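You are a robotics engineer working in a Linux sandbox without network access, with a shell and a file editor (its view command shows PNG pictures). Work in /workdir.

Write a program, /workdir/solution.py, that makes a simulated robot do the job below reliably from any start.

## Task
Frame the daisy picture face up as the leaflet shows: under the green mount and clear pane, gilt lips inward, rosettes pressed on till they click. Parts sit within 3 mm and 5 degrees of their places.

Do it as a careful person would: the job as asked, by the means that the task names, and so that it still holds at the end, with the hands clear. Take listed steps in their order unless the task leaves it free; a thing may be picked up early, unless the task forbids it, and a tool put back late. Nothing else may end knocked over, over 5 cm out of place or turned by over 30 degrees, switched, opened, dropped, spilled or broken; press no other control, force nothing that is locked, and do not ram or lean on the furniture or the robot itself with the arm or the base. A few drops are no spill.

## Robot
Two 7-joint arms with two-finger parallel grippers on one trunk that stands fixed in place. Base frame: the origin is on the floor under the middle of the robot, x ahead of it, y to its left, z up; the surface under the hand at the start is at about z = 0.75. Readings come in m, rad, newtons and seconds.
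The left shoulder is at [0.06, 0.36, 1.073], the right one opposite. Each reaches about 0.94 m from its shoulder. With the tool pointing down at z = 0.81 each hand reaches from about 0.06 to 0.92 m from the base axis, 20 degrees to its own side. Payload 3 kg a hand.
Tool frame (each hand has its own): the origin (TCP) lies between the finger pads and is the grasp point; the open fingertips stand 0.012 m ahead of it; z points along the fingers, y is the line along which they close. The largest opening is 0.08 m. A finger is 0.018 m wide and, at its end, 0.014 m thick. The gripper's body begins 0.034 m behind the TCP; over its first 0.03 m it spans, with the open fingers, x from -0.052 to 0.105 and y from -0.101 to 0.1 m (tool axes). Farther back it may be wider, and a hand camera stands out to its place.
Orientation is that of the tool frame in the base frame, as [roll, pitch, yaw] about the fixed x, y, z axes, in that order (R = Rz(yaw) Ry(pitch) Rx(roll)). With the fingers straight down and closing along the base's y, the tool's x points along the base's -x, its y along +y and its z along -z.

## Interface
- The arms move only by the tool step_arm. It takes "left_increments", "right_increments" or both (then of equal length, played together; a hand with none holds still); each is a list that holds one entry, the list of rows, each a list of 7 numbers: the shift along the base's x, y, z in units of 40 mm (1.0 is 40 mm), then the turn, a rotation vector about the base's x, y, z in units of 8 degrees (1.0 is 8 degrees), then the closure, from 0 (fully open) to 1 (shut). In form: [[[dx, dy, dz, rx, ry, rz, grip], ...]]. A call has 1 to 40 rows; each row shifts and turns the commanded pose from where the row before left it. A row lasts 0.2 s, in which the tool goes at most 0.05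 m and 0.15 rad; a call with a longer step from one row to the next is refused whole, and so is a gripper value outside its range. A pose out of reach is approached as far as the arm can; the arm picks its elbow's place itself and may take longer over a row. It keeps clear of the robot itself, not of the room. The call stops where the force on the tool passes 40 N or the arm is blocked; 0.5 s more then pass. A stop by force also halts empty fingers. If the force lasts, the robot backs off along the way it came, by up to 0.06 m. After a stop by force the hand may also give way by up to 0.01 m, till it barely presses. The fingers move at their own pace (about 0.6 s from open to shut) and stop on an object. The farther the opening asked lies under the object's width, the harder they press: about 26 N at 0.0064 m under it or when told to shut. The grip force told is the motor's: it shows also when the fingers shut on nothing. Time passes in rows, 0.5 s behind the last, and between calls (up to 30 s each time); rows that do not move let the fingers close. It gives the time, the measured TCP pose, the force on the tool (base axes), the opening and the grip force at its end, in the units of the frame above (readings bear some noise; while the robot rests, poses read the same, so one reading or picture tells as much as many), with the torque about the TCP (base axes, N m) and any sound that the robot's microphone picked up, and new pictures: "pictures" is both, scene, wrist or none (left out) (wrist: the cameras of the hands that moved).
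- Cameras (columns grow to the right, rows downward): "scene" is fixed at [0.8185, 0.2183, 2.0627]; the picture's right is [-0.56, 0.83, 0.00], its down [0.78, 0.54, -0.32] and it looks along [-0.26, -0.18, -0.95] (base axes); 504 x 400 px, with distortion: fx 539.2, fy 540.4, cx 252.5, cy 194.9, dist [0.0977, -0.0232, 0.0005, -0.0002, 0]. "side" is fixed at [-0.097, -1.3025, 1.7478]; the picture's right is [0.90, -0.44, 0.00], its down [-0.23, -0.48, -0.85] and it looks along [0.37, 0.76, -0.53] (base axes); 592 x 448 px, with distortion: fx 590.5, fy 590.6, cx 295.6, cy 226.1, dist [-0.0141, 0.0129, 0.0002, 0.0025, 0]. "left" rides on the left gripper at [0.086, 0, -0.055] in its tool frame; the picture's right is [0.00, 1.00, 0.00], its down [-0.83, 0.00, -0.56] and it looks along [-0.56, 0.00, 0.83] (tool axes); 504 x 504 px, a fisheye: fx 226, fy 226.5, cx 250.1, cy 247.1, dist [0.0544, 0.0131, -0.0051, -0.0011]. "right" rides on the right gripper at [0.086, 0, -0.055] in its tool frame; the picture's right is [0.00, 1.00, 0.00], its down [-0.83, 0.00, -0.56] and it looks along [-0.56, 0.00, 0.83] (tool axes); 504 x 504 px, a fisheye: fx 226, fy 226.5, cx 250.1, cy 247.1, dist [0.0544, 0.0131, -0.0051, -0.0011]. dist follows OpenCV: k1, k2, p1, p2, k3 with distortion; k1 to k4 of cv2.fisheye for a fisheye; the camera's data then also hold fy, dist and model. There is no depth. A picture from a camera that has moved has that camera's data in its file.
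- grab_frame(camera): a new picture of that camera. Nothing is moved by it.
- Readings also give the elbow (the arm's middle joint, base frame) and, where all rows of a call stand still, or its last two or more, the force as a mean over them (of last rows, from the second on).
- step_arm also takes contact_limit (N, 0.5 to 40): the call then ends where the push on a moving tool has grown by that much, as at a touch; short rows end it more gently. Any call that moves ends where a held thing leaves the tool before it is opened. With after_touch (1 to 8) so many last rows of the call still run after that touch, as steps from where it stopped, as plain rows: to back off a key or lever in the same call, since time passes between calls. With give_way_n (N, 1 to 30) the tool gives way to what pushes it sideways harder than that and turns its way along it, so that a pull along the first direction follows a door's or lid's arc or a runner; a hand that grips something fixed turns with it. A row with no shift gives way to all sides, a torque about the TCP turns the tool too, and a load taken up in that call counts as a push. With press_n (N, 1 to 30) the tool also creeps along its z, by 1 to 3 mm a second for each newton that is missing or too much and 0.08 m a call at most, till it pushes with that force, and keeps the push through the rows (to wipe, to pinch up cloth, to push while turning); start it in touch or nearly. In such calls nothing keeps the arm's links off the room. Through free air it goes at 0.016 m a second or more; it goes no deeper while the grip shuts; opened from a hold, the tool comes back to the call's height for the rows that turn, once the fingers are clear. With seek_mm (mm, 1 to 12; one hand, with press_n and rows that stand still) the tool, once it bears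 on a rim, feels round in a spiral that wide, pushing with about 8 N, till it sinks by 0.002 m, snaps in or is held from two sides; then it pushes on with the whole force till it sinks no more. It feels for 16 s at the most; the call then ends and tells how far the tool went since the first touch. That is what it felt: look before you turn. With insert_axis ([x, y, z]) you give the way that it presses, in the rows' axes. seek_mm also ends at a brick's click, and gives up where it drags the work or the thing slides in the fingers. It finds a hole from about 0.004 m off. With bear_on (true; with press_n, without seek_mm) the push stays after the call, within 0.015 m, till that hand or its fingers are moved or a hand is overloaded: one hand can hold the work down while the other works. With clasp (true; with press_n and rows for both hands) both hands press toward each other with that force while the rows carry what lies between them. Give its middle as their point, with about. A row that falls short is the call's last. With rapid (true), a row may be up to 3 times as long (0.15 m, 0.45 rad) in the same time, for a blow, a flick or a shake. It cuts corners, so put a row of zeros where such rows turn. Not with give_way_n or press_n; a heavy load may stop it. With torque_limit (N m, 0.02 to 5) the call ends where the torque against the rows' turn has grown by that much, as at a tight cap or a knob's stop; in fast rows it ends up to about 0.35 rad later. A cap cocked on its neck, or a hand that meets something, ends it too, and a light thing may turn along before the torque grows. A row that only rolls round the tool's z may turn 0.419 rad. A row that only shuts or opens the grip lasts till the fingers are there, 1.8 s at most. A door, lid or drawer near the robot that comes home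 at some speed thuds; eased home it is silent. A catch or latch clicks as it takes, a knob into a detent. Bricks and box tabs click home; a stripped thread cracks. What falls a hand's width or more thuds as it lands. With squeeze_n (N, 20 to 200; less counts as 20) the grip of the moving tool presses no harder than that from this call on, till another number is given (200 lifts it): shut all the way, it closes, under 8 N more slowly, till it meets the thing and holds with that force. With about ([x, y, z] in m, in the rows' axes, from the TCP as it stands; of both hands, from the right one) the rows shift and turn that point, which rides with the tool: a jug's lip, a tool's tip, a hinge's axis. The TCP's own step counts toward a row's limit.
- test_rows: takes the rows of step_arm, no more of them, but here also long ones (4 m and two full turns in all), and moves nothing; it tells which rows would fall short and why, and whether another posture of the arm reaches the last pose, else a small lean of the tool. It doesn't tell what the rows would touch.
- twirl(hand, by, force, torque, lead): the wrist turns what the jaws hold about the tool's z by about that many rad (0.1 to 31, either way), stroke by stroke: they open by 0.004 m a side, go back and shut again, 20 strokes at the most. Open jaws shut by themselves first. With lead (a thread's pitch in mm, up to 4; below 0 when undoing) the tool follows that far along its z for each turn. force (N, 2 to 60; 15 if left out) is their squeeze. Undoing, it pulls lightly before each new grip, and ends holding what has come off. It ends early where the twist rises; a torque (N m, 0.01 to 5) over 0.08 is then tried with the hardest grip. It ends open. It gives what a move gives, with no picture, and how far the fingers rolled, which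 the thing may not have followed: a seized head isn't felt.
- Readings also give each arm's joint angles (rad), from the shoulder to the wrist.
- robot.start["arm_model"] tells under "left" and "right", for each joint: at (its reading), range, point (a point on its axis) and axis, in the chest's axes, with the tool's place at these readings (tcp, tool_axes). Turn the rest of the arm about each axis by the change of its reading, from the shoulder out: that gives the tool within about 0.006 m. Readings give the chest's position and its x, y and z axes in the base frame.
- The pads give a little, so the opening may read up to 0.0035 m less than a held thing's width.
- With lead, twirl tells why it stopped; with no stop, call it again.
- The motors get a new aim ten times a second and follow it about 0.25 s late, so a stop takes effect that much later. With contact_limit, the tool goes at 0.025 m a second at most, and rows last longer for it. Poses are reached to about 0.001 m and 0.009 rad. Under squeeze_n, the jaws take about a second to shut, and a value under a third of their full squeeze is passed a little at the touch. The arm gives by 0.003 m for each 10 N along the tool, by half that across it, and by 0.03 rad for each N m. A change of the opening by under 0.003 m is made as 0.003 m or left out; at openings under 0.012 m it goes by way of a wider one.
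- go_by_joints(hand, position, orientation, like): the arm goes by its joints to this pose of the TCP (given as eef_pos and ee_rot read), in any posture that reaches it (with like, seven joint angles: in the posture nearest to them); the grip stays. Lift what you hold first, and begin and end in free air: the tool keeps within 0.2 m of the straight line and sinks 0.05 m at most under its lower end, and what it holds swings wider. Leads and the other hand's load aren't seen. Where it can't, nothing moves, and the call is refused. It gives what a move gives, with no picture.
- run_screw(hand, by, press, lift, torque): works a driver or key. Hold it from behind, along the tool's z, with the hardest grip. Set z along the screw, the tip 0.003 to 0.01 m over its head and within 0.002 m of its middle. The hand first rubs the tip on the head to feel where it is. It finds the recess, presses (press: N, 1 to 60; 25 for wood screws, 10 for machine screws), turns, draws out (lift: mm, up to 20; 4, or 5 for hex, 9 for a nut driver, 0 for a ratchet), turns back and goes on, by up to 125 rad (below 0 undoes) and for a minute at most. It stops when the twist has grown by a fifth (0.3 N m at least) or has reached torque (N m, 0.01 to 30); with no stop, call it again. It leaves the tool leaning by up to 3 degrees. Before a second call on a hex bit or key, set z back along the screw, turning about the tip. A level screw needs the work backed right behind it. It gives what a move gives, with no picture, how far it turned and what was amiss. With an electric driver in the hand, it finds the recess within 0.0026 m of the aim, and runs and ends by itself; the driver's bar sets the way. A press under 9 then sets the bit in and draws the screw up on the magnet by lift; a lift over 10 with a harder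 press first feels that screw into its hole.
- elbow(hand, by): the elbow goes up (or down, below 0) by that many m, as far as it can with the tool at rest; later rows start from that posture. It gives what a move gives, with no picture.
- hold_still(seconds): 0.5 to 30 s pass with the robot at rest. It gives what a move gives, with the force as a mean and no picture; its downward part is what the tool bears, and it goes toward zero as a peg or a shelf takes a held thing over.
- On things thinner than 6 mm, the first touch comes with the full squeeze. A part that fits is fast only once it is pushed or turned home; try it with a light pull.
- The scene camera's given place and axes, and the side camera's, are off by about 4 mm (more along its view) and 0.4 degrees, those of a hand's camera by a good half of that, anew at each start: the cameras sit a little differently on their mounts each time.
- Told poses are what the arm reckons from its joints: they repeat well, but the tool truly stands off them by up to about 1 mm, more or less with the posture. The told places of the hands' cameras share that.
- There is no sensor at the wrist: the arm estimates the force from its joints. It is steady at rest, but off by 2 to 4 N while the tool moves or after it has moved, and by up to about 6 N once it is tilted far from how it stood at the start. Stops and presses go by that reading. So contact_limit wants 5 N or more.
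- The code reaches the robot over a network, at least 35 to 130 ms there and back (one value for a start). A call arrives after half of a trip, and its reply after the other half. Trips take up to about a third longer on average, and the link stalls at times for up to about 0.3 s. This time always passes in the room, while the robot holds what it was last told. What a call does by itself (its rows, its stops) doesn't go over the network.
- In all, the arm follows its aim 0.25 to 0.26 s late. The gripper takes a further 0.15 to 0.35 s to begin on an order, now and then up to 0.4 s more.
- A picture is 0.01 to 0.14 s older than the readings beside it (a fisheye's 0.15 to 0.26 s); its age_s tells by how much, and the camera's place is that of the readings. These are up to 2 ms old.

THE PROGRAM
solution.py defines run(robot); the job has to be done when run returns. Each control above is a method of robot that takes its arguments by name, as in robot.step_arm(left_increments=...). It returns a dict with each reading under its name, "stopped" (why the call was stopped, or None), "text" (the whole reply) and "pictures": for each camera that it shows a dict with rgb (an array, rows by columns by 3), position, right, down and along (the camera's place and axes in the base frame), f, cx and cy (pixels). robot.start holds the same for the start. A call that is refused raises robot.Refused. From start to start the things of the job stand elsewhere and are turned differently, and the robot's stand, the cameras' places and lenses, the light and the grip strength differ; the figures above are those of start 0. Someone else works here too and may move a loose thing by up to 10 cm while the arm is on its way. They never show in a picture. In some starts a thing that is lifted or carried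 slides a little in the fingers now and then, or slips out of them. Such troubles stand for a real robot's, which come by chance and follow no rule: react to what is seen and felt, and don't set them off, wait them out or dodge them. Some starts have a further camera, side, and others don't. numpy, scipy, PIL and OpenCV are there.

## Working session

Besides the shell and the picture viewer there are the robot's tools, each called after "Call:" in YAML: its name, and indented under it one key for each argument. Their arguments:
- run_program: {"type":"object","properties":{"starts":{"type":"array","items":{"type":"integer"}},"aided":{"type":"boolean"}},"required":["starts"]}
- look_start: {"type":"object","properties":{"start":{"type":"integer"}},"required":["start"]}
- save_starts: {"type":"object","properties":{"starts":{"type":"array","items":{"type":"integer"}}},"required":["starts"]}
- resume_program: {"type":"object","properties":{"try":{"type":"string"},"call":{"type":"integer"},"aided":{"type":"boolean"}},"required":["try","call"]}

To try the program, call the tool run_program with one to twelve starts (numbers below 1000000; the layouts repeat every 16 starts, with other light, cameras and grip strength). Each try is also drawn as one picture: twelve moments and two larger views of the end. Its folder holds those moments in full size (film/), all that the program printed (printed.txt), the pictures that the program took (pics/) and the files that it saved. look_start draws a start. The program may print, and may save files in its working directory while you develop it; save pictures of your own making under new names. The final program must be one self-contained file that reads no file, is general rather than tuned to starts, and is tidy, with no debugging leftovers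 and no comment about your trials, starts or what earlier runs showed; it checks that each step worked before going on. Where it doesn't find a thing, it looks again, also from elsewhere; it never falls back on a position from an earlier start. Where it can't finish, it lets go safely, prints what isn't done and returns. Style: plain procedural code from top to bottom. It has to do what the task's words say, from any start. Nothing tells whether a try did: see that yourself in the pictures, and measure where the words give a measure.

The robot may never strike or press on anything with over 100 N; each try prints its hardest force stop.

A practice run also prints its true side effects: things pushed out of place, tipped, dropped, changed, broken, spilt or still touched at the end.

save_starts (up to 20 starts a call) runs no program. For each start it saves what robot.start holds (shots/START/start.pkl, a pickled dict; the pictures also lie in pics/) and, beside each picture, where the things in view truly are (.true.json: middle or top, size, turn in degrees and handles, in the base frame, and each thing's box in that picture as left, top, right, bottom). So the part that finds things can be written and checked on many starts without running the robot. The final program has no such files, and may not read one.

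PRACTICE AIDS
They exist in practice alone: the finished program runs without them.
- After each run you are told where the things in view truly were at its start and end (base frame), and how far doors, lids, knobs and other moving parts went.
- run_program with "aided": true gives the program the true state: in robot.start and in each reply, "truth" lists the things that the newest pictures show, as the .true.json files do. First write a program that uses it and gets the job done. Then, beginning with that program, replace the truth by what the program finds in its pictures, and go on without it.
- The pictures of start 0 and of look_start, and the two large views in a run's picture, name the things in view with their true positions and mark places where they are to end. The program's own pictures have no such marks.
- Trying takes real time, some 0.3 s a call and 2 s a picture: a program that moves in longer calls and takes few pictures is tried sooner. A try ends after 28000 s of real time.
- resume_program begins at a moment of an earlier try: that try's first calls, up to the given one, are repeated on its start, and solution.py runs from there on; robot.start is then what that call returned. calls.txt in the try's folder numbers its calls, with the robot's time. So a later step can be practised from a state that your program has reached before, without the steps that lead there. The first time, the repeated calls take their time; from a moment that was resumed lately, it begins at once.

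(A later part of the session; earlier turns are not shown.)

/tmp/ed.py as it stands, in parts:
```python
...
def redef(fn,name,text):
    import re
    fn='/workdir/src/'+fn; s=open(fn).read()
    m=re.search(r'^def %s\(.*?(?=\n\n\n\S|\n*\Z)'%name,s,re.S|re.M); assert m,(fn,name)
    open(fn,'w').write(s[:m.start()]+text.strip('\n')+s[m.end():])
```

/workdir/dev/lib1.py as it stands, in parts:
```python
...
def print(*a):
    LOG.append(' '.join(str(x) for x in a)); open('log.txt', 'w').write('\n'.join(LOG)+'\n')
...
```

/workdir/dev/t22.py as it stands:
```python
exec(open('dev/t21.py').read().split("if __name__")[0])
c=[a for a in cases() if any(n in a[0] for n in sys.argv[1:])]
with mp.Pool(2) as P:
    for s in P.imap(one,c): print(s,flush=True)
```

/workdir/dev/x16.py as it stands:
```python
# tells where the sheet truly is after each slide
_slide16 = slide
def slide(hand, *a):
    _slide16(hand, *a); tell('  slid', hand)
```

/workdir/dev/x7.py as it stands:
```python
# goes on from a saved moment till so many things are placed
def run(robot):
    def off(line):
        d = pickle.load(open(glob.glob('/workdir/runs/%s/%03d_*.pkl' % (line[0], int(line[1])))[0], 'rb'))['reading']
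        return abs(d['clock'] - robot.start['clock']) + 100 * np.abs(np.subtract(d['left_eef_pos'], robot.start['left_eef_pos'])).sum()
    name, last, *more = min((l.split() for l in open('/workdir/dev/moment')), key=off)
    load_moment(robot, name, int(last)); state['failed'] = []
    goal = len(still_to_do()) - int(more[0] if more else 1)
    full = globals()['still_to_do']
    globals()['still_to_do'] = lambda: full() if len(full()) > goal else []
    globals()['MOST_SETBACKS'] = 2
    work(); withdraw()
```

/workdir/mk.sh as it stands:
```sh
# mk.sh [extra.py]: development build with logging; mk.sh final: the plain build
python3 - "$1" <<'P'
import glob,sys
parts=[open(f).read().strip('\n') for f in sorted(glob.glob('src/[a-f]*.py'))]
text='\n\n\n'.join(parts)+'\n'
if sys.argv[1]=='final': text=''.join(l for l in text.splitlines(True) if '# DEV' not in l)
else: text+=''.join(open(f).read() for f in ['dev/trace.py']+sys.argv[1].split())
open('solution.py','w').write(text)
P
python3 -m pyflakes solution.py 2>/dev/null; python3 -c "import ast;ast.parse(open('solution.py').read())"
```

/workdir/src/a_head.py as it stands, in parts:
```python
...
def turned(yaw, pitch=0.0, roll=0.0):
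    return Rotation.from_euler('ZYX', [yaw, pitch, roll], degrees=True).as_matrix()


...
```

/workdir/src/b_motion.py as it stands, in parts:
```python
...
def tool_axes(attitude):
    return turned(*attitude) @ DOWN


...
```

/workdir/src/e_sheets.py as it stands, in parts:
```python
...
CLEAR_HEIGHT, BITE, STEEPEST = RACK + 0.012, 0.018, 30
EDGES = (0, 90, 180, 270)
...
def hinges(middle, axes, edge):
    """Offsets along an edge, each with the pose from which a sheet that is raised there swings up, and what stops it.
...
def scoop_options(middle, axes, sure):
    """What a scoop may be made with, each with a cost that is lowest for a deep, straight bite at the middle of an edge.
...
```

View /workdir/runs/085_start23/film.png

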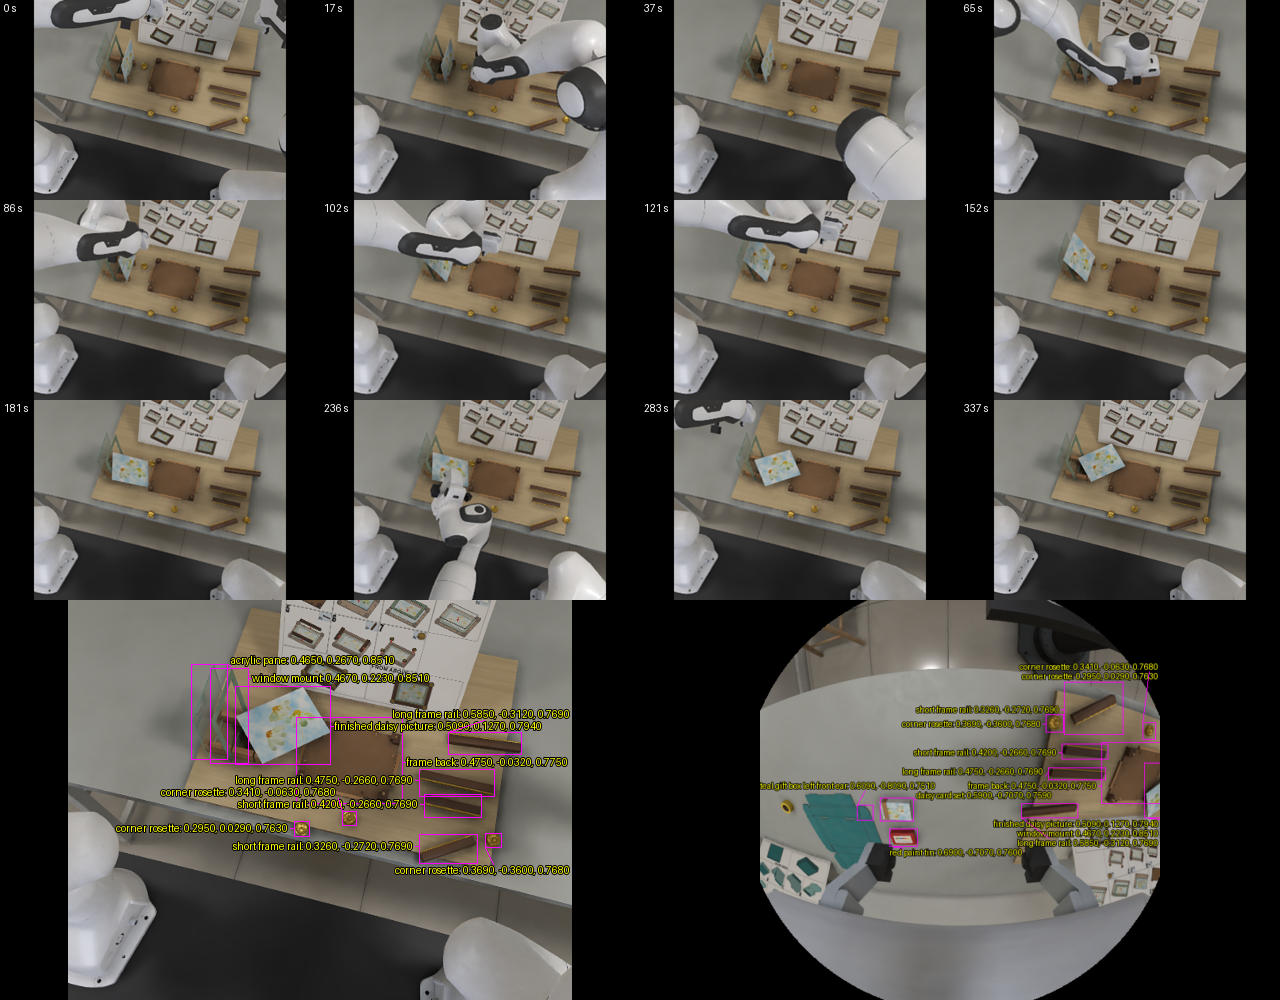

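```bash
cd /workdir && sed -n 1,22p runs/085_start23/log.txt | cut -c1-200; cat dev/trace.py | head -60 | cut -c1-220
```

```text
 111.1 racked False
 121.7   fallen 0.89 0 [-9.9, 228.4, 104.0] [-0.  -0.1 64.8]
 135.0    refused right [442.2, -58.7, 812.5] [ 90.   0. -36.] 22 (row 2: the arm would meet the other arm; short by 0.012 m and 0.017 rad; another posture 
 135.0    refused right [442.2, -58.7, 812.5] [ 90.   0. -36.] 22 (row 3: the arm would meet the other arm; short by 0.166 m and 0.0 rad; another posture of
 135.0    refused right [442.2, -58.7, 812.5] [ 90.   0. -36.] 22 (row 2: the arm would meet the other arm; short by 0.018 m and 0.017 rad; another posture 
 135.0    refused right [442.2, -58.7, 812.5] [ 90.   0. -36.] 22 (row 3: the arm would meet the other arm; short by 0.17 m and 0.0 rad; another posture of 
 135.0    refused right [442.2, -58.7, 812.5] [ 90.   0. -36.] 22 (row 2: the arm would meet the other arm; short by 0.023 m and 0.035 rad; another posture 
 135.0    refused right [442.2, -33.5, 812.5] [ 90.   0. -36.] 22 (row 3: the arm would meet the other arm; short by 0.154 m and 0.0 rad; another posture of
 135.0    refused left [442.2, -33.5, 812.5] [-90.   0.  36.] 22 (row 4: the arm would meet the robot's body; short by 0.084 m and 0.733 rad; another postu
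 135.0    refused right [442.2, -58.7, 812.5] [ 90.   0. -36.] 22 (row 3: the arm would meet the other arm; short by 0.168 m and 0.0 rad; another posture of
 135.0    refused right [442.2, -58.7, 812.5] [ 90.   0. -36.] 22 (row 2: the arm would meet the other arm; short by 0.012 m and 0.017 rad; another posture 
 135.0    refused right [442.2, -58.7, 812.5] [ 90.   0. -36.] 22 (row 3: the arm would meet the other arm; short by 0.166 m and 0.0 rad; another posture of
 135.0   plan right 90 [90, -0.025, 1.0, 12.0, -30.0, 0.018, 0, [0.0, 0.0, 0.0]] [ 43. -48. -38.]
 165.9    free take_fallen [0.1, -0.4, 0.2] [-1.0, -0.1, 2.4]
 171.8   swung 5.5
 174.4    TEXT bring_to_pocket ['stopped in row 5 (right hand): the force on the tool passed its limit at 47 N (the readings are from after the']
 174.4 RAISE move Setback('the right hand was stopped: stopped in row 5 (right hand): the force on the tool passed its limit at 47 N (the readings are from after the stop); the commanded pose is now t
 175.5    touch withdraw [-1.0, 1.1, 116.5] [-1.8, 1.1, 2.9]
 186.4   follow [0.1, -1.7, 0.0] 0.13 145
 189.2   follow [0.1, 0.1, 0.0] 0.10 137
 198.9 racked False
 209.5   fallen 0.93 0 [-20.7, 189.5, 39.2] [16.4 -0.5 31.2]


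# ---- development only
import pickle, sys, copy
LOG = []
def note(*a):
    LOG.append('%6.1f ' % state['reading']['clock'] + ' '.join(str(x) for x in a)); open('log.txt', 'w').write('\n'.join(LOG)+'\n')
def mm(x): return np.round(np.asarray(x)*1000, 1).tolist()
def caller(skip=('look_from', 'wrapper', 'snap', 'shift', 'move', 'comes_down')):
    f = sys._getframe(2)
    while f.f_code.co_name in skip or f.f_code.co_name.startswith(('<', 'after_')): f = f.f_back
    return f.f_code.co_name
def desc(p): return '%s %s yaw %.0f lean %.0f sh %.2f' % (p['kind'], mm(to_frame(p['p'])), heading(p['R'][:, 0]), lean(p), p.get('share', 0))
def wrap(name, before=None, after=None):
    inner = globals()[name]
    def wrapper(*a, **k):
        if before: before(*a, **k)
        try: r = inner(*a, **k)
        except Exception as e:
            if not getattr(e, 'noted', 0): e.noted = 1; note('RAISE', name, repr(e)[:200])
            raise
        if after: after(r, *a, **k)
        return r
    globals()[name] = wrapper
_play = play
def play(hand, rows, **options):
    try: return _play(hand, rows, **options)
    finally:
        r = state['reading']
        extra = [l[:110] for l in r['text'].split('\n') if not any(l.startswith(k) for k in ('clock', 'stops so', 'left_', 'right_', 'chest', 'left joints', 'right joints')) and 'as much as was asked' not in l]
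        if extra: note('   TEXT', caller(), extra)
NPIC = [0]
def snap(hand):
    state['reading'] = state['robot'].hold_still(seconds=0.5)
    r = state['robot'].grab_frame(camera=hand)
    keep = {k: copy.deepcopy(v) for k, v in state.items() if k not in ('robot', 'reading', 'debug')}
    pickle.dump(dict(pic=r['pictures'][hand], hand=hand, reading={k: v for k, v in state['reading'].items() if k not in ('pictures', 'truth')}, truth=r.get('truth'), state=keep), open('%03d_%s.pkl' % (NPIC[0], caller()),
    return make_view(hand, r['pictures'][hand])
def after_move(r, hand, *way, **k):
    if 'contact_limit' in k and caller() != 'feel_height': note('   touch' if r else '   free', caller(), mm(tool(hand)[0]-way[-1][0]), state['reading'][hand+'_contact_force'])
wrap('move', after=after_move)
wrap('feel_height', after=lambda r, *a: note('  felt', mm(r)))
wrap('find_frame', after=lambda r, h: note('frame', h, mm(state['frame'][0]), '%.2f' % frame_yaw(), mm(state['mount'][h][:3])))
wrap('follow_frame', before=lambda *a: globals().update(F0=state['frame']), after=lambda r, *a: note('  follow', mm(state['frame'][0]-F0[0]), '%.2f' % frame_yaw(), len(state['debug'][1])))
wrap('find_racked_sheet', after=lambda r, s: note('racked', r is not None and (mm(to_frame(r[0])), round(lean({'R': r[1]}), 1))))
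wrap('survey', after=lambda r: note('survey', *['\n         '+desc(p) for p in state['loose']]))
wrap('look_at_part', after=lambda r, h, p, g: note('close', h, desc(p)))
wrap('look_at_held', after=lambda r, pl: note('  held', mm(r[0]), 'vs plan', mm(r[0]-tool_axes((pl['grasp']['yaw'], 0, 0)).T@(pl['part']['p']-pl['grasp']['position'])), np.round(Rotation.from_matrix(DOWN@r[1]).as_euler('
for _n in ('put_on', 'lay_down', 'drag', 'turn_over', 'press_home'):
    wrap(_n, before=lambda pl, _n=_n: note('PLAN', _n, pl['hand'], pl['part']['kind'], pl.get('seat'), mm(pl['grasp']['position']-pl['part']['p']), round(pl['grasp']['yaw']), round(wrapped(pl['turn']))))
wrap('next_step')
wrap('run', after=lambda r, robot: note('END', still_to_do()))
def arm_follows(hand, way):
    t = state['robot'].test_rows(**{hand + '_increments': [rows_through(hand, way, 1.0, 60)]})['text']
    if 'fall short' in t: note('   refused', hand, mm(way[-1][0]), np.round(way[-1][1]), len(way), t[t.find('(') :][:90].replace('\n', ' '))
    return 'fall short' not in t
```

View /workdir/runs/085_start23/pics/119_right.png

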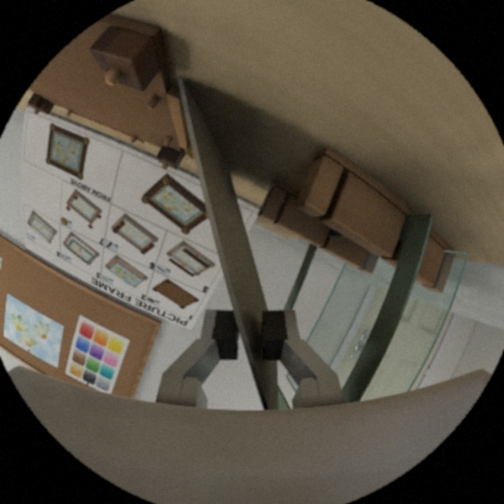

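```bash
cd /workdir && python3 - <<'E'
exec(open('/tmp/ed.py').read())
redef('e_sheets.py','scoop_options','''def scoop_options(middle, axes, sure):
    """What a scoop may be made with, each with a cost that is lowest for a deep, straight bite at the middle of a level edge.

    A steep finger pushes a sheet away, so a scoop is sure only if the finger lies flat or the sheet is stopped behind it.
    At a sloping edge the fingers may point down the slope; a steep edge would slide off them if it were swung.
    """
    for edge in EDGES:
        own = axes @ turned(edge)
        slope, standing = abs(own[2, 0]), own[2, 1] > 0.7
        skews = [0] if slope < 0.3 else np.sign(-own[2, 0]) * np.array([0, 30, 45])
        angles = range(0, 66 if slope < 0.7 else 10, 6)
        for (offset, pose, (slack, met)), angle, skew in product(hinges(middle, axes, edge), angles, skews):
            if angle < 10:
                pose, slack = (middle, own), 0 * slack
            _, flatness, descent = pose[1][2] @ turned(0, 0, angle) @ tool_axes((skew, 0, -90))
            stopped = standing or ((met < offset + 0.02).any() and (met > offset - 0.02).any())
            if descent < -0.3 and (not sure or stopped or angle < 10 or abs(flatness) > np.cos(np.radians(STEEPEST))):
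                for facing, bite in product((1, -1), (BITE, 0.012, 0.007)):
                    cost = angle + 0.1 * abs(skew) + 50 * slope + 200 * abs(offset) - 2500 * bite
                    yield cost, edge, (*pose, edge, slack, offset, facing, angle, skew, bite)
''')
E
sh mk.sh "dev/x4.py dev/x7.py dev/x16.py"; awk 'length>132 && !/# DEV/ {print FILENAME": "FNR": "length}' src/*.py; python3 dev/t22.py 018_start20 018_start23 018_start28 019_start15 020_start3 041_start118 086_start147 084_start15; cat dev/moment
```

```text
018_start20 L1 [-12, 260, 98, 0, 0, 56]: scoop right [90, 0.0, 1.0, 0.0, -30.0, 0.018, 0, [0.0, 0.0, 0.0]] 7s
018_start23 L0 [-10, 228, 104, 0, 0, 65]: scoop left [0, 0.0, 1.0, 36.0, 0.0, 0.018, 0, [0.0, 0.0, 0.0]] 6s
018_start28 L0 [-9, 181, 38, 0, 0, 31]: unsure right [90, 0.05, 1.0, 24.0, -0.0, 0.018, 0, [0.0, 0.0, 0.0]] 4s
019_start15 L0 [5, 185, 38, -6, 0, 31]: unsure right [90, -0.025, 1.0, 42.0, -30.0, 0.018, 0, [0.0, 0.0, 0.0]] 8s
020_start3 L1 [-6, 170, 100, 1, 0, -68]: scoop left [180, 0.0, 1.0, 0.0, 0.0, 0.018, 0, [0.0, 0.0, 0.0]] 0s
041_start118 L1 [-46, 201, 13, -4, 0, 13]: scoop right [90, 0.05, 1.0, 24.0, 0.0, 0.007, 3, [1.0, 2.0, -3.0]] 3s
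041_start118 L1 [-35, 195, 23, 0, 26, 0]: scoop right [90, 0.0, 1.0, 12.0, 0.0, 0.018, 0, [0.0, 0.0, 0.0]] 1s
084_start15 L0 [82, 173, 43, -11, 4, 32]: scoop left [0, 0.0, -1.0, 54.0, 0.0, 0.018, 0, [0.0, 0.0, 0.0]] 5s
086_start147 L1 [-5, 188, 28, 0, 1, 23]: nudge2 left ([-6.0, -0.0, -0.0], [-5.0, 120.0, -1.0], [-90.0, 0.0, 0.0]) 39s
021_start118 13
020_start12 12
019_start27 12
061_start147 13
018_start28 10
019_start15 10
018_start23 10
```

Call:
resume_program:
  try: "018_start23"
  call: 57

```text
start 23: the program ran to its end; ended at 220 s after 57 calls; force stops 0; side effects: none; picture: runs/087_start23/film.png
truly, at the start (base frame, m): frame back middle [0.475, -0.03, 0.775], turned -90.0 degrees; finished daisy picture middle [0.465, 0.169, 0.851], turned 90.0 degrees; window mount middle [0.465, 0.224, 0.851], turned -90.0 degrees; acrylic pane middle [0.465, 0.269, 0.851], turned 90.0 degrees; long frame rail middle [0.585, -0.311, 0.769], turned 95.0 degrees; long frame rail middle [0.475, -0.265, 0.769], turned -90.0 degrees; short frame rail middle [0.42, -0.265, 0.769], turned -90.0 degrees; short frame rail middle [0.326, -0.27, 0.769], turned 123.0 degrees; corner rosette middle [0.508, 0.116, 0.768], turned 94.0 degrees; corner rosette middle [0.298, 0.03, 0.764], turned -90.0 degrees; corner rosette middle [0.341, -0.061, 0.768], turned -90.0 degrees; corner rosette middle [0.368, -0.358, 0.768], turned -138.0 degrees; leaflet middle [0.722, -0.03, 0.895], turned -90.0 degrees; framing drawing board middle [0.565, -0.03, 0.773], turned -90.0 degrees
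truly, at the end (base frame, m): frame back middle [0.476, -0.031, 0.775], turned -90.0 degrees; finished daisy picture middle [0.475, -0.031, 0.769], turned -90.0 degrees; window mount middle [0.465, 0.22, 0.851], turned -59.0 degrees; acrylic pane middle [0.465, 0.269, 0.851], turned 90.0 degrees; long frame rail middle [0.585, -0.311, 0.769], turned 95.0 degrees; long frame rail middle [0.475, -0.265, 0.769], turned -90.0 degrees; short frame rail middle [0.42, -0.265, 0.769], turned -90.0 degrees; short frame rail middle [0.326, -0.27, 0.769], turned 123.0 degrees; corner rosette middle [0.508, 0.116, 0.768], turned 94.0 degrees; corner rosette middle [0.298, 0.03, 0.764], turned -90.0 degrees; corner rosette middle [0.341, -0.061, 0.768], turned -90.0 degrees; corner rosette middle [0.368, -0.358, 0.768], turned -138.0 degrees; daisy card set middle [0.59, -0.707, 0.759], turned -93.0 degrees; red paint tin middle [0.69, -0.707, 0.76], turned -87.0 degrees; teal gift box left front ear middle [0.609, -0.809, 0.751], turned to 0.0 degrees (shut 90.0, open 0.0)
truly, parts that move: teal gift box left front ear turns from 90 (shut) to 0 (open) degrees: 0 at the start, 0 to 0 on the way, 0 at the end
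```

```bash
cd /workdir && for r in $(ls runs | tail -1); do echo == $r; grep -v "touch slide\|racked" runs/$r/log.txt | awk '!/follow/ || /follow \[-?[1-9]/' | cut -c1-150; done
```

```text
== 087_start23
 120.9   fallen 0.90 0 [-9.9, 228.4, 104.0] [-0.1 -0.1 64.8]
 132.2   plan left 0 [0, 0.0, 1.0, 36.0, 0.0, 0.018, 0, [0.0, 0.0, 0.0]] [-0. -0. 11.]
 145.1    free take_fallen [-0.5, 0.4, -0.8] [-0.6, 0.9, 1.4]
 156.0   swung 2.0
 167.8   sheet in hand 1.00 [-0.0, -0.7, 0.1] [-0.   0.   0.1] [0.5, 0.3, 0.2]
 175.2    free stand_in_pocket [-0.5, -0.5, 0.0] [-0.2, -1.5, -0.9]
 200.8   felt 0.2
 208.2   felt 0.1
 212.2   twist 0.1 1.00
 212.2   twist -0.0 1.00
```

```bash
cd /workdir && rm -rf old/src_087 && cp -r src old/src_087 && sh mk.sh final && wc solution.py && grep -n "DEV\|debug\|note(\|open(\|start " solution.py | head; cat src/d_plan.py
```

```text
  2016  12876 101182 solution.py
274:    start = tool(hand)[0]
322:        points += [start + span * (i + 0.5) / count for i in range(count)]
1325:            end = start + offsets[-1]
1335:    start = part['p']
1338:        part['p'] = start + by
1346:                yield from strokes(part, start + half_height(part) * UP, path[:7])
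# ---------------------------------------------------------------- planning
# Seen from above, each thing is a rectangle: x, y, half length, half width, yaw and the height of its top.

def rectangle(point, half, yaw, top):
    return [point[0], point[1], half[0], half[1], yaw, top]


def gaps(own, others):
    """The free distance from each of some rectangles to each of some others; negative where they overlap."""
    own, others = np.asarray(own, float)[:, None], np.asarray(others, float)[None]
    dx, dy = others[..., 0] - own[..., 0], others[..., 1] - own[..., 1]
    between = np.radians(others[..., 4] - own[..., 4])
    cos, sin = np.abs(np.cos(between)), np.abs(np.sin(between))
    found = []
    for a, b in ((own, others), (others, own)):
        c, s = np.cos(np.radians(a[..., 4])), np.sin(np.radians(a[..., 4]))
        found.append(np.abs(dx * c + dy * s) - a[..., 2] - b[..., 2] * cos - b[..., 3] * sin)
        found.append(np.abs(dy * c - dx * s) - a[..., 3] - b[..., 2] * sin - b[..., 3] * cos)
    return np.max(found, axis=0)


def is_tilted(part):
    return 12 < lean(part) < 168


def half_height(part):
    if part['kind'] == 'rosette':
        return 0.0145 * np.sin(np.radians(lean(part))) + 0.006 * abs(part['R'][2, 2])
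    return np.abs(part['R'][2]) @ SIZE[part['kind']] / 2


def heights_at(part, point):
    """How high a part's underside and its top lie at a place along it."""
    if part['kind'] == 'rosette':
        return part['p'][2] - half_height(part), part['p'][2] + half_height(part)
    along, half = part['R'][:, 0], np.abs(part['R'][2, 1:]) @ SIZE[part['kind']][1:] / 2
    middle = part['p'][2] + (point - part['p'])[:2] @ along[:2] * along[2]
    return middle - half, middle + half


def footprint(part):
    return rectangle(part['p'], SIZE[part['kind']] / 2, heading(part['R'][:, 0]), part['p'][2] + half_height(part))


def obstacles(but):
    """All that a finger might come down on, but for one part."""
    fixed = [(*BOARD_MIDDLE, *BOARD_HALF, BOARD), (0, 0, 0.081, 0.101, 0.007), (0, 0, 0.089, 0.051, 0.001),
             (0, 0, 0.041, 0.109, 0.001), (-0.01, 0.25, 0.042, 0.067, RACK), (0.25, 0, 0.1, 0.21, 0.26)]
    fixed += [(x, y, 0.012, 0.012, PEG) for x, y, _, _ in SEATS['rosette']]
    found = [rectangle(from_frame([x, y, 0]), half, frame_yaw(), level(top)) for x, y, *half, top in fixed]
    return np.array(found + [footprint(part) for part in state['loose'] + seated() if part is not but])


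def hand_fits(position, yaw):
    """Whether the gripper's body and its camera stay off the leaflet."""
    leaflet = rectangle(from_frame([0.25 + 0.5 * (position[2] + 0.034 - level(BOARD)), 0, 0]), (0.1, 0.21), frame_yaw(), 0)
    nose = position + tool_axes((yaw, 0, 0))[:, 0] * 0.05
    return gaps([rectangle(position, (0.052, 0.102), yaw, 0), rectangle(nose, (0.055, 0.045), yaw, 0)], [leaflet]).min() > 0.004


def approach_opening(kind):
    return SIZE[kind][1] + 0.008


def grasps(part):
    """The ways to take a part from above, best first.

    A firm grasp holds a level part deeply enough to seat it or pass it on; any other only serves to lay it down afresh.
    """
    kind, tilted = part['kind'], is_tilted(part)
    if kind != 'rosette':
        reach = SIZE[kind][0] / 2 - 0.017
        yaws, offsets = heading(part['R'][:, 0]) + np.array([0, 180]), np.linspace(-reach, reach, 13)
    elif tilted:
        yaws, offsets = heading(part['R'][:, 2]) + np.array([0, 180]), np.linspace(-0.006, 0.006, 7)
    else:
        yaws, offsets = frame_yaw() + np.arange(0, 360, 15), [0.0]
    others = obstacles(part)
    found = []
    for yaw, offset in product(yaws, offsets):
        along, across = turned(yaw)[:, 0], turned(yaw)[:, 1]
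        point = part['p'] + offset * along
        bottom, top = heights_at(part, point)
        deepest = max(bottom, level(TABLE)) + 0.0025
        fingers = [rectangle(point + side * (SIZE[kind][1] / 2 + 0.009) * across, (0.009, 0.009), yaw, 0) for side in (1, -1)]
        free = gaps(fingers, others).min(axis=0)
        tip = max([deepest, *(others[free < 0.002, 5] + 0.0015)])
        position = np.array([*point[:2], tip + TIP])
        if top - tip < 0.003 or not hand_fits(position, yaw):
            continue
        room = min([0.008, *free[others[:, 5] + 0.001 > tip]])
        cost = (0.008 - room) * 10 + abs(offset) + (tip - deepest) * 20
        found.append({'position': position, 'yaw': yaw, 'cost': cost, 'depth': top - tip, 'firm': not tilted and top - tip > 0.008})
    return sorted(found, key=lambda grasp: grasp['cost'])


def carried_to(part, grasp, point, turn):
    """Where the hand stands once it has turned the part about the vertical and brought it to a point."""
    return point + turned(turn) @ (grasp['position'] - part['p']), grasp['yaw'] + turn


def seatings(part):
    """The ways to bring a part that lies face up to a free seat in one go."""
    kind, found = part['kind'], []
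    high = [outline for outline in (footprint(other) for other in state['loose'] if other is not part) if outline[5] > level(0.01)]
    for grasp in grasps(part) if lean(part) < 90 else ():
        for hand, seat in product(HANDS, state['free'][kind]):
            if not grasp['firm'] or not within_reach(hand, grasp['position'], grasp['yaw']):
                continue
            goal = at_seat(kind, seat)
            if kind == 'rosette':
                turns = frame_yaw() + heading(np.sign(seat)) + np.array([0, 90, -90]) - grasp['yaw']
            else:
                turns = [heading(goal['R'][:, 0]) - heading(part['R'][:, 0])]
            for turn in turns:
                position, yaw = carried_to(part, grasp, goal['p'], turn)
                blocked = high and gaps([footprint(goal), rectangle(position, (0.009, 0.03), yaw, 0)], high).min() < 0.001
                if within_reach(hand, position, yaw) and hand_fits(position, yaw) and not blocked:
                    swing = abs(wrist_turn(hand, position, yaw) - wrist_turn(hand, grasp['position'], grasp['yaw']))
                    cost = grasp['cost'] + 0.2 * np.linalg.norm(goal['p'] - part['p']) + swing * 1e-4
                    found.append({'action': put_on, 'part': part, 'hand': hand, 'grasp': grasp, 'point': goal['p'],
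                                  'turn': turn, 'seat': seat, 'cost': cost})
    return found


def pressings(part):
    """The ways to press home a rosette that sits on a peg already; lifting it might lift the frame."""
    for hand, seat, turn in product(HANDS, state['free']['rosette'], (0, 90, -90)):
        point, yaw = from_frame(seat[:3]), frame_yaw() + heading(np.sign(seat)) + turn
        on_peg = part['kind'] == 'rosette' and np.linalg.norm(part['p'] - point) < 0.008 and lean(part) < 20
        position = point + (SIZE['rosette'][2] / 2 + TIP) * UP
        if on_peg and not part.get('pressed') and within_reach(hand, position, yaw) and hand_fits(position, yaw):
            yield {'action': press_home, 'part': part, 'hand': hand, 'grasp': {'position': position, 'yaw': yaw},
                   'point': point, 'turn': 0, 'seat': seat, 'cost': 1e-4 * abs(wrist_turn(hand, position, yaw)) - 1}


def free_spots(part):
    """Places on the board where the part can lie with room for the fingers, nearest first."""
    size, others = SIZE[part['kind']], obstacles(part)[1:]
    yaws = [0] if part['kind'] == 'rosette' else range(0, 360, 30)
    spots = np.array([rectangle(from_frame([x, y, 0]), size / 2 + 0.006, frame_yaw() + yaw, 0) for yaw in yaws
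                      for x in np.arange(-0.13, 0.12, 0.02) for y in np.arange(-0.29, 0.3, 0.02)])
    for_fingers = spots.copy()
    for_fingers[:, 2:4] = 0.02, size[1] / 2 + 0.024
    rims = [rectangle(from_frame([x, y, 0]), half, frame_yaw(), 0)
            for x, y, *half in ((-0.27, 0, 0.1, 1), (0, 0.43, 1, 0.1), (0, -0.43, 1, 0.1))]
    spots = spots[(gaps(spots, [*others, *rims]).min(axis=1) > 0) & (gaps(for_fingers, others).min(axis=1) > 0)]
    spots = spots[np.argsort(np.linalg.norm(spots[:, :2] - part['p'][:2], axis=1), kind='stable')]
    return [(np.array([x, y, level(BOARD) + size[2] / 2]), yaw) for x, y, _, _, yaw, _ in spots]


def laying(part, hand, grasp, spots, away_from=None):
    """How a hand can lay down the part it holds, so that it can be seated from there or is out of another's way; or None."""
    for point, spot_yaw in spots:
        turn = 0 if part['kind'] == 'rosette' else spot_yaw - heading(part['R'][:, 0])
        position, yaw = carried_to(part, grasp, point, turn)
        if not (within_reach(hand, position, yaw) and hand_fits(position, yaw)):
            continue
        before = dict(part)
        part.update(p=point, R=turned(spot_yaw))
        if away_from is None:
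            useful = any(can_follow(plan, from_here=False) for plan in sorted_by_cost(seatings(part))[:2])
        else:
            useful = gaps([footprint(part)], [footprint(away_from)]).min() > 0.03
        part.update(before)
        if useful:
            return {'action': lay_down, 'part': part, 'hand': hand, 'grasp': grasp, 'point': point, 'turn': turn}
    return None


def relayings(part, away_from=None):
    """Ways to take a part and lay it down elsewhere."""
    spots = free_spots(part)
    for grasp, hand in product(grasps(part), HANDS):
        plan = within_reach(hand, grasp['position'], grasp['yaw']) and laying(part, hand, grasp, spots, away_from)
        if plan:
            yield plan


def turnings_over(part):
    """Ways to take a part that lies face down, so that the other hand can take it over and lay it down face up."""
    size, spots = SIZE[part['kind']], free_spots(part)
    for grasp, hand in product(grasps(part) if lean(part) > 90 else (), HANDS):
        along = turned(grasp['yaw'])[:, 0]
        offset = (grasp['position'] - part['p']) @ along
        offset -= 0 if part['kind'] == 'rosette' else np.copysign(HANDS_APART, offset)
        if grasp['firm'] and abs(offset) < size[0] / 2 - 0.014 and within_reach(hand, grasp['position'], grasp['yaw']):
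            second = {'position': part['p'] + offset * along + (TIP + 0.0035 - size[2] / 2) * UP, 'yaw': grasp['yaw']}
            then = laying(part, other_hand(hand), second, spots)
            if then:
                yield {'action': turn_over, 'part': part, 'hand': hand, 'grasp': grasp, 'point': part['p'], 'turn': 0, 'then': then}


def strokes(part, top, path):
    """The ways in which a hand has room to bear on a part's top and draw it through a path of offsets, or its first stretch.

    Long strokes that bear near the part's middle come first, and those that fold the arm tightly last.
    """
    along, others, found = part['R'][:, 0], obstacles(part), []
    others = others[others[:, 5] > part['p'][2] + SIZE[part['kind']][2] / 2 - 0.002]
    spots, apart = ((0, 0.009, -0.009), 0) if part['kind'] == 'rosette' else ((0, 0.03, -0.03, 0.06, -0.06), 0.03)
    fingers = [(heading(along) + turn, opening) for turn, opening in ((90, apart), (-90, apart), (0, 0), (180, 0))]
    for (yaw, opening), spot, nearer, hand in product(fingers + [(frame_yaw(), 0)], spots, (0, 0.012), HANDS):
        position, places = top + spot * along - nearer * state['frame'][1][:, 0] + TIP * UP, []
        for place in [position] + [position + by for by in path]:
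            room = gaps([rectangle(place, (0.009, 0.014 + opening / 2), yaw, 0)], others).min() > 0
            if not (room and within_reach(hand, place, yaw) and hand_fits(place, yaw)):
                break
            places.append(place)
        if len(places) > min(len(path), 3) and abs(spot) + opening / 2 + 0.005 < SIZE[part['kind']][0] / 2:
            stretch, folded = path[:len(places) - 1], min(np.linalg.norm(place[:2] - SHOULDER[hand]) for place in places) < AT_EASE
            found.append({'action': drag, 'part': part, 'hand': hand, 'grasp': {'position': position, 'yaw': yaw}, 'turn': 0,
                          'point': part['p'] + stretch[-1], 'opening': opening, 'path': stretch, 'step': 0.006,
                          'cost': 10 * folded + 8 * (nearer > 0) + 5 * (abs(spot) > 0.03) - len(stretch)})
    return sorted_by_cost(found)


def rightings(part):
    """Ways to roll a rail that has tipped over on the board back onto its base, by a stroke across its ridge."""
    axes = part['R']
    if part['kind'] != 'rosette' and 25 < lean(part) < 115 and abs(axes[2, 0]) < 0.05 and part['p'][2] < level(0.007):
        ridge = part['p'] + axes @ (np.sign(axes[2]) * SIZE[part['kind']] / 2 * (0, 1, 1))
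        stroke = -0.0003 * lean(part) * turned(heading(axes[:, 2]))[:, 0]
        for plan in strokes(part, ridge, [stroke]):
            yield dict(plan, point=part['p'] + 0.45 * stroke, step=0.003)


def sliding_paths(part):
    """Paths of offsets along which a part has room to slide, shortest first and never toward the table's edge."""
    start, others = part['p'], obstacles(part)
    others = others[others[:, 5] > start[2] - half_height(part) + 0.004]
    least = np.minimum(gaps([footprint(part)], others)[0] - 0.002, 0.004)
    paths, reached = [[(0, 0)]], {(0, 0)}
    for path in paths:
        for dx, dy in ((1, 0), (-1, 0), (0, 1), (0, -1), (1, 1), (1, -1), (-1, 1), (-1, -1)):
            cell = (path[-1][0] + dx, path[-1][1] + dy)
            if cell in reached or len(path) > 20:
                continue
            reached.add(cell)
            offsets = [state['frame'][1] @ [0.015 * x, 0.015 * y, 0] for x, y in path[1:] + [cell]]
            end = start + offsets[-1]
            strays = np.linalg.norm(past_rim(end)) > (0.09 if past_rim(start).any() else 0)
            toward_edge = dx < 0 and to_frame(end)[0] < -0.14
            if not strays and not toward_edge and (gaps([footprint(dict(part, p=end))], others) >= least).all():
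                paths.append(path + [cell])
                yield offsets


def draggings(part):
    """Ways to slide a part with the fingertips, a stretch at a time, to where it can be taken, if possible with some to spare."""
    start = part['p']

    def can_be_taken(by):
        part['p'] = start + by
        found = any(grasp['cost'] < 0.06 and (grasp['firm'] or is_tilted(part)) for grasp in grasps(part))
        part['p'] = start
        return found

    for steps in (2, 1):
        for path in sliding_paths(part):
            if len(path) >= steps and all(can_be_taken(by) for by in path[-steps:]):
                yield from strokes(part, start + half_height(part) * UP, path[:7])


def sorted_by_cost(plans):
    return sorted(plans, key=lambda plan: plan['cost'])


def carry_height(part, grasp):
    bottom = part['p'][2] - half_height(part)
    tops = [footprint(other)[5] for other in state['loose'] if other is not part]
    tallest = max([level(RACK if part['kind'] == 'rosette' else PEG), *tops])
    return max(tallest + 0.012, bottom + 0.02) + grasp['position'][2] - bottom


def times_failed(hand, grasp):
    return sum(hand == tried and np.linalg.norm(grasp['position'] - other['position']) < 0.015
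               and abs(wrapped(grasp['yaw'] - other['yaw'])) < 25 for tried, other in state['failed'])


def can_follow(plan, from_here=True):
    """Whether the arm can do a plan without meeting the robot's own body or the end of a joint."""
    hand, part, grasp = plan['hand'], plan['part'], plan['grasp']
    if not from_here:
        return np.linalg.norm(grasp['position'][:2] - SHOULDER[hand]) > 0.33
    if times_failed(hand, grasp) >= 2:
        return False
    call_on(hand)
    way = route(tool(hand)[0], attitude_of(hand)[0], grasp['position'], grasp['yaw'], level(0.07))
    height = grasp['position'][2] if plan['action'] in (drag, press_home) else carry_height(part, grasp)
    way += route(grasp['position'], grasp['yaw'], *carried_to(part, grasp, plan['point'], plan['turn']), height)
    return arm_follows(hand, way)


def clearings(parts):
    """Ways to take away whatever lies close to some parts or seats."""
    for part in parts:
        for other in sorted(state['loose'], key=lambda other: gaps([footprint(part)], [footprint(other)]).min()):
            if other is not part and gaps([footprint(part)], [footprint(other)]).min() < 0.025:
                yield from relayings(other, away_from=part)


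def choose(kind):
    """The next thing to do toward seating the parts of one kind."""
    parts = [part for part in state['loose'] if part['kind'] == kind]
    refused = set()
    for plan in sorted_by_cost([plan for part in parts for plan in chain(pressings(part), seatings(part))]):
        key = (plan['hand'], id(plan['grasp']))
        if key not in refused and len(refused) < 30 and can_follow(plan):
            return plan
        refused.add(key)
    detours = [islice(ways(part), 40) for ways in (rightings, turnings_over, relayings, draggings) for part in parts]
    for plan in chain(*detours, clearings(parts + [at_seat(kind, seat) for seat in state['free'][kind] if parts])):
        if can_follow(plan):
            return plan
    raise Setback(f'there is no way to take a {kind}' if parts else f'a {kind} is not to be seen')
```

```bash
cd /workdir; wc -l solution.py; grep -c DEV solution.py; python3 -c "import ast;ast.parse(open('solution.py').read());print('ok')"; sed -n 1,60p solution.py
```

```text
2016 solution.py
0
ok
"""Frames the daisy picture as the leaflet shows.

The picture, the mount and the pane go into the frame's back, the long and then the short rails go
onto their pins with the gilt lips inward, and the four rosettes are pressed on till they click.

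Lengths are in metres and angles in degrees. A pose is a pair (position, rotation matrix). The frame's
own axes have their origin in the middle of the back's plate, x toward the leaflet and y toward the rack.
"""
from itertools import chain, islice, product

import cv2
import numpy as np
from scipy.optimize import least_squares, linprog
from scipy.spatial.transform import Rotation

# The robot.
HANDS = ('left', 'right')
SHOULDER = {'left': np.array([0.06, 0.36]), 'right': np.array([0.06, -0.36])}
SIDE = {'left': 1, 'right': -1}
DOWN = np.diag([-1.0, 1.0, -1.0])
UP = np.array([0.0, 0.0, 1.0])
TIP = 0.012
NEAREST, AT_EASE, FARTHEST = 0.27, 0.31, 0.785
WIDE, HANDS_APART = 0.08, 0.05
UPRIGHT_ARM = [-0.5, -0.46, 0.0, 2.6, 0.0, 1.0, -0.5]

# The kit. Heights count from the top of the back's plate.
TABLE, BOARD, PIN, BLOCK, PEG, RACK = -0.018, -0.006, 0.007, 0.014, 0.020, 0.027
BOARD_MIDDLE, BOARD_HALF = np.array([0.09, 0.0]), np.array([0.26, 0.33])
SHEET = np.array([0.128, 0.168, 0.002])
PLAY, BAND, SLOPE = 0.001, 0.014, 42
SHEETS = (('picture', 0.197), ('mount', 0.258), ('pane', 0.297))
SIZE = {'long rail': np.array([0.155, 0.022, 0.014]), 'short rail': np.array([0.115, 0.022, 0.014]),
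        'rosette': np.array([0.029, 0.029, 0.012])}
SEATS = {'long rail': [(0.069, 0, 0.007, 90), (-0.069, 0, 0.007, -90)],
         'short rail': [(0, 0.089, 0.007, 180), (0, -0.089, 0.007, 0)],
         'rosette': [(x, y, 0.021, 0) for x in (0.07, -0.07) for y in (0.09, -0.09)]}
# The rolls about its length in which a rail comes to rest: how much higher its middle then lies, and how rare that is.
POSTURES = {0: (0.0, 0.0), -43: (0.0005, 0.03), 180: (0.0, 0.03), 80: (0.003, 0.08), -90: (0.004, 0.08)}

MOST_STEPS, MOST_SETBACKS = 120, 12

# What is known of the robot and the room while the program runs.
state = {}


class Setback(Exception):
    """A step did not work out."""


def turned(yaw, pitch=0.0, roll=0.0):
    return Rotation.from_euler('ZYX', [yaw, pitch, roll], degrees=True).as_matrix()


def heading(vector):
    return np.degrees(np.arctan2(vector[1], vector[0]))


def wrapped(angle):
    return (angle + 180) % 360 - 180
```

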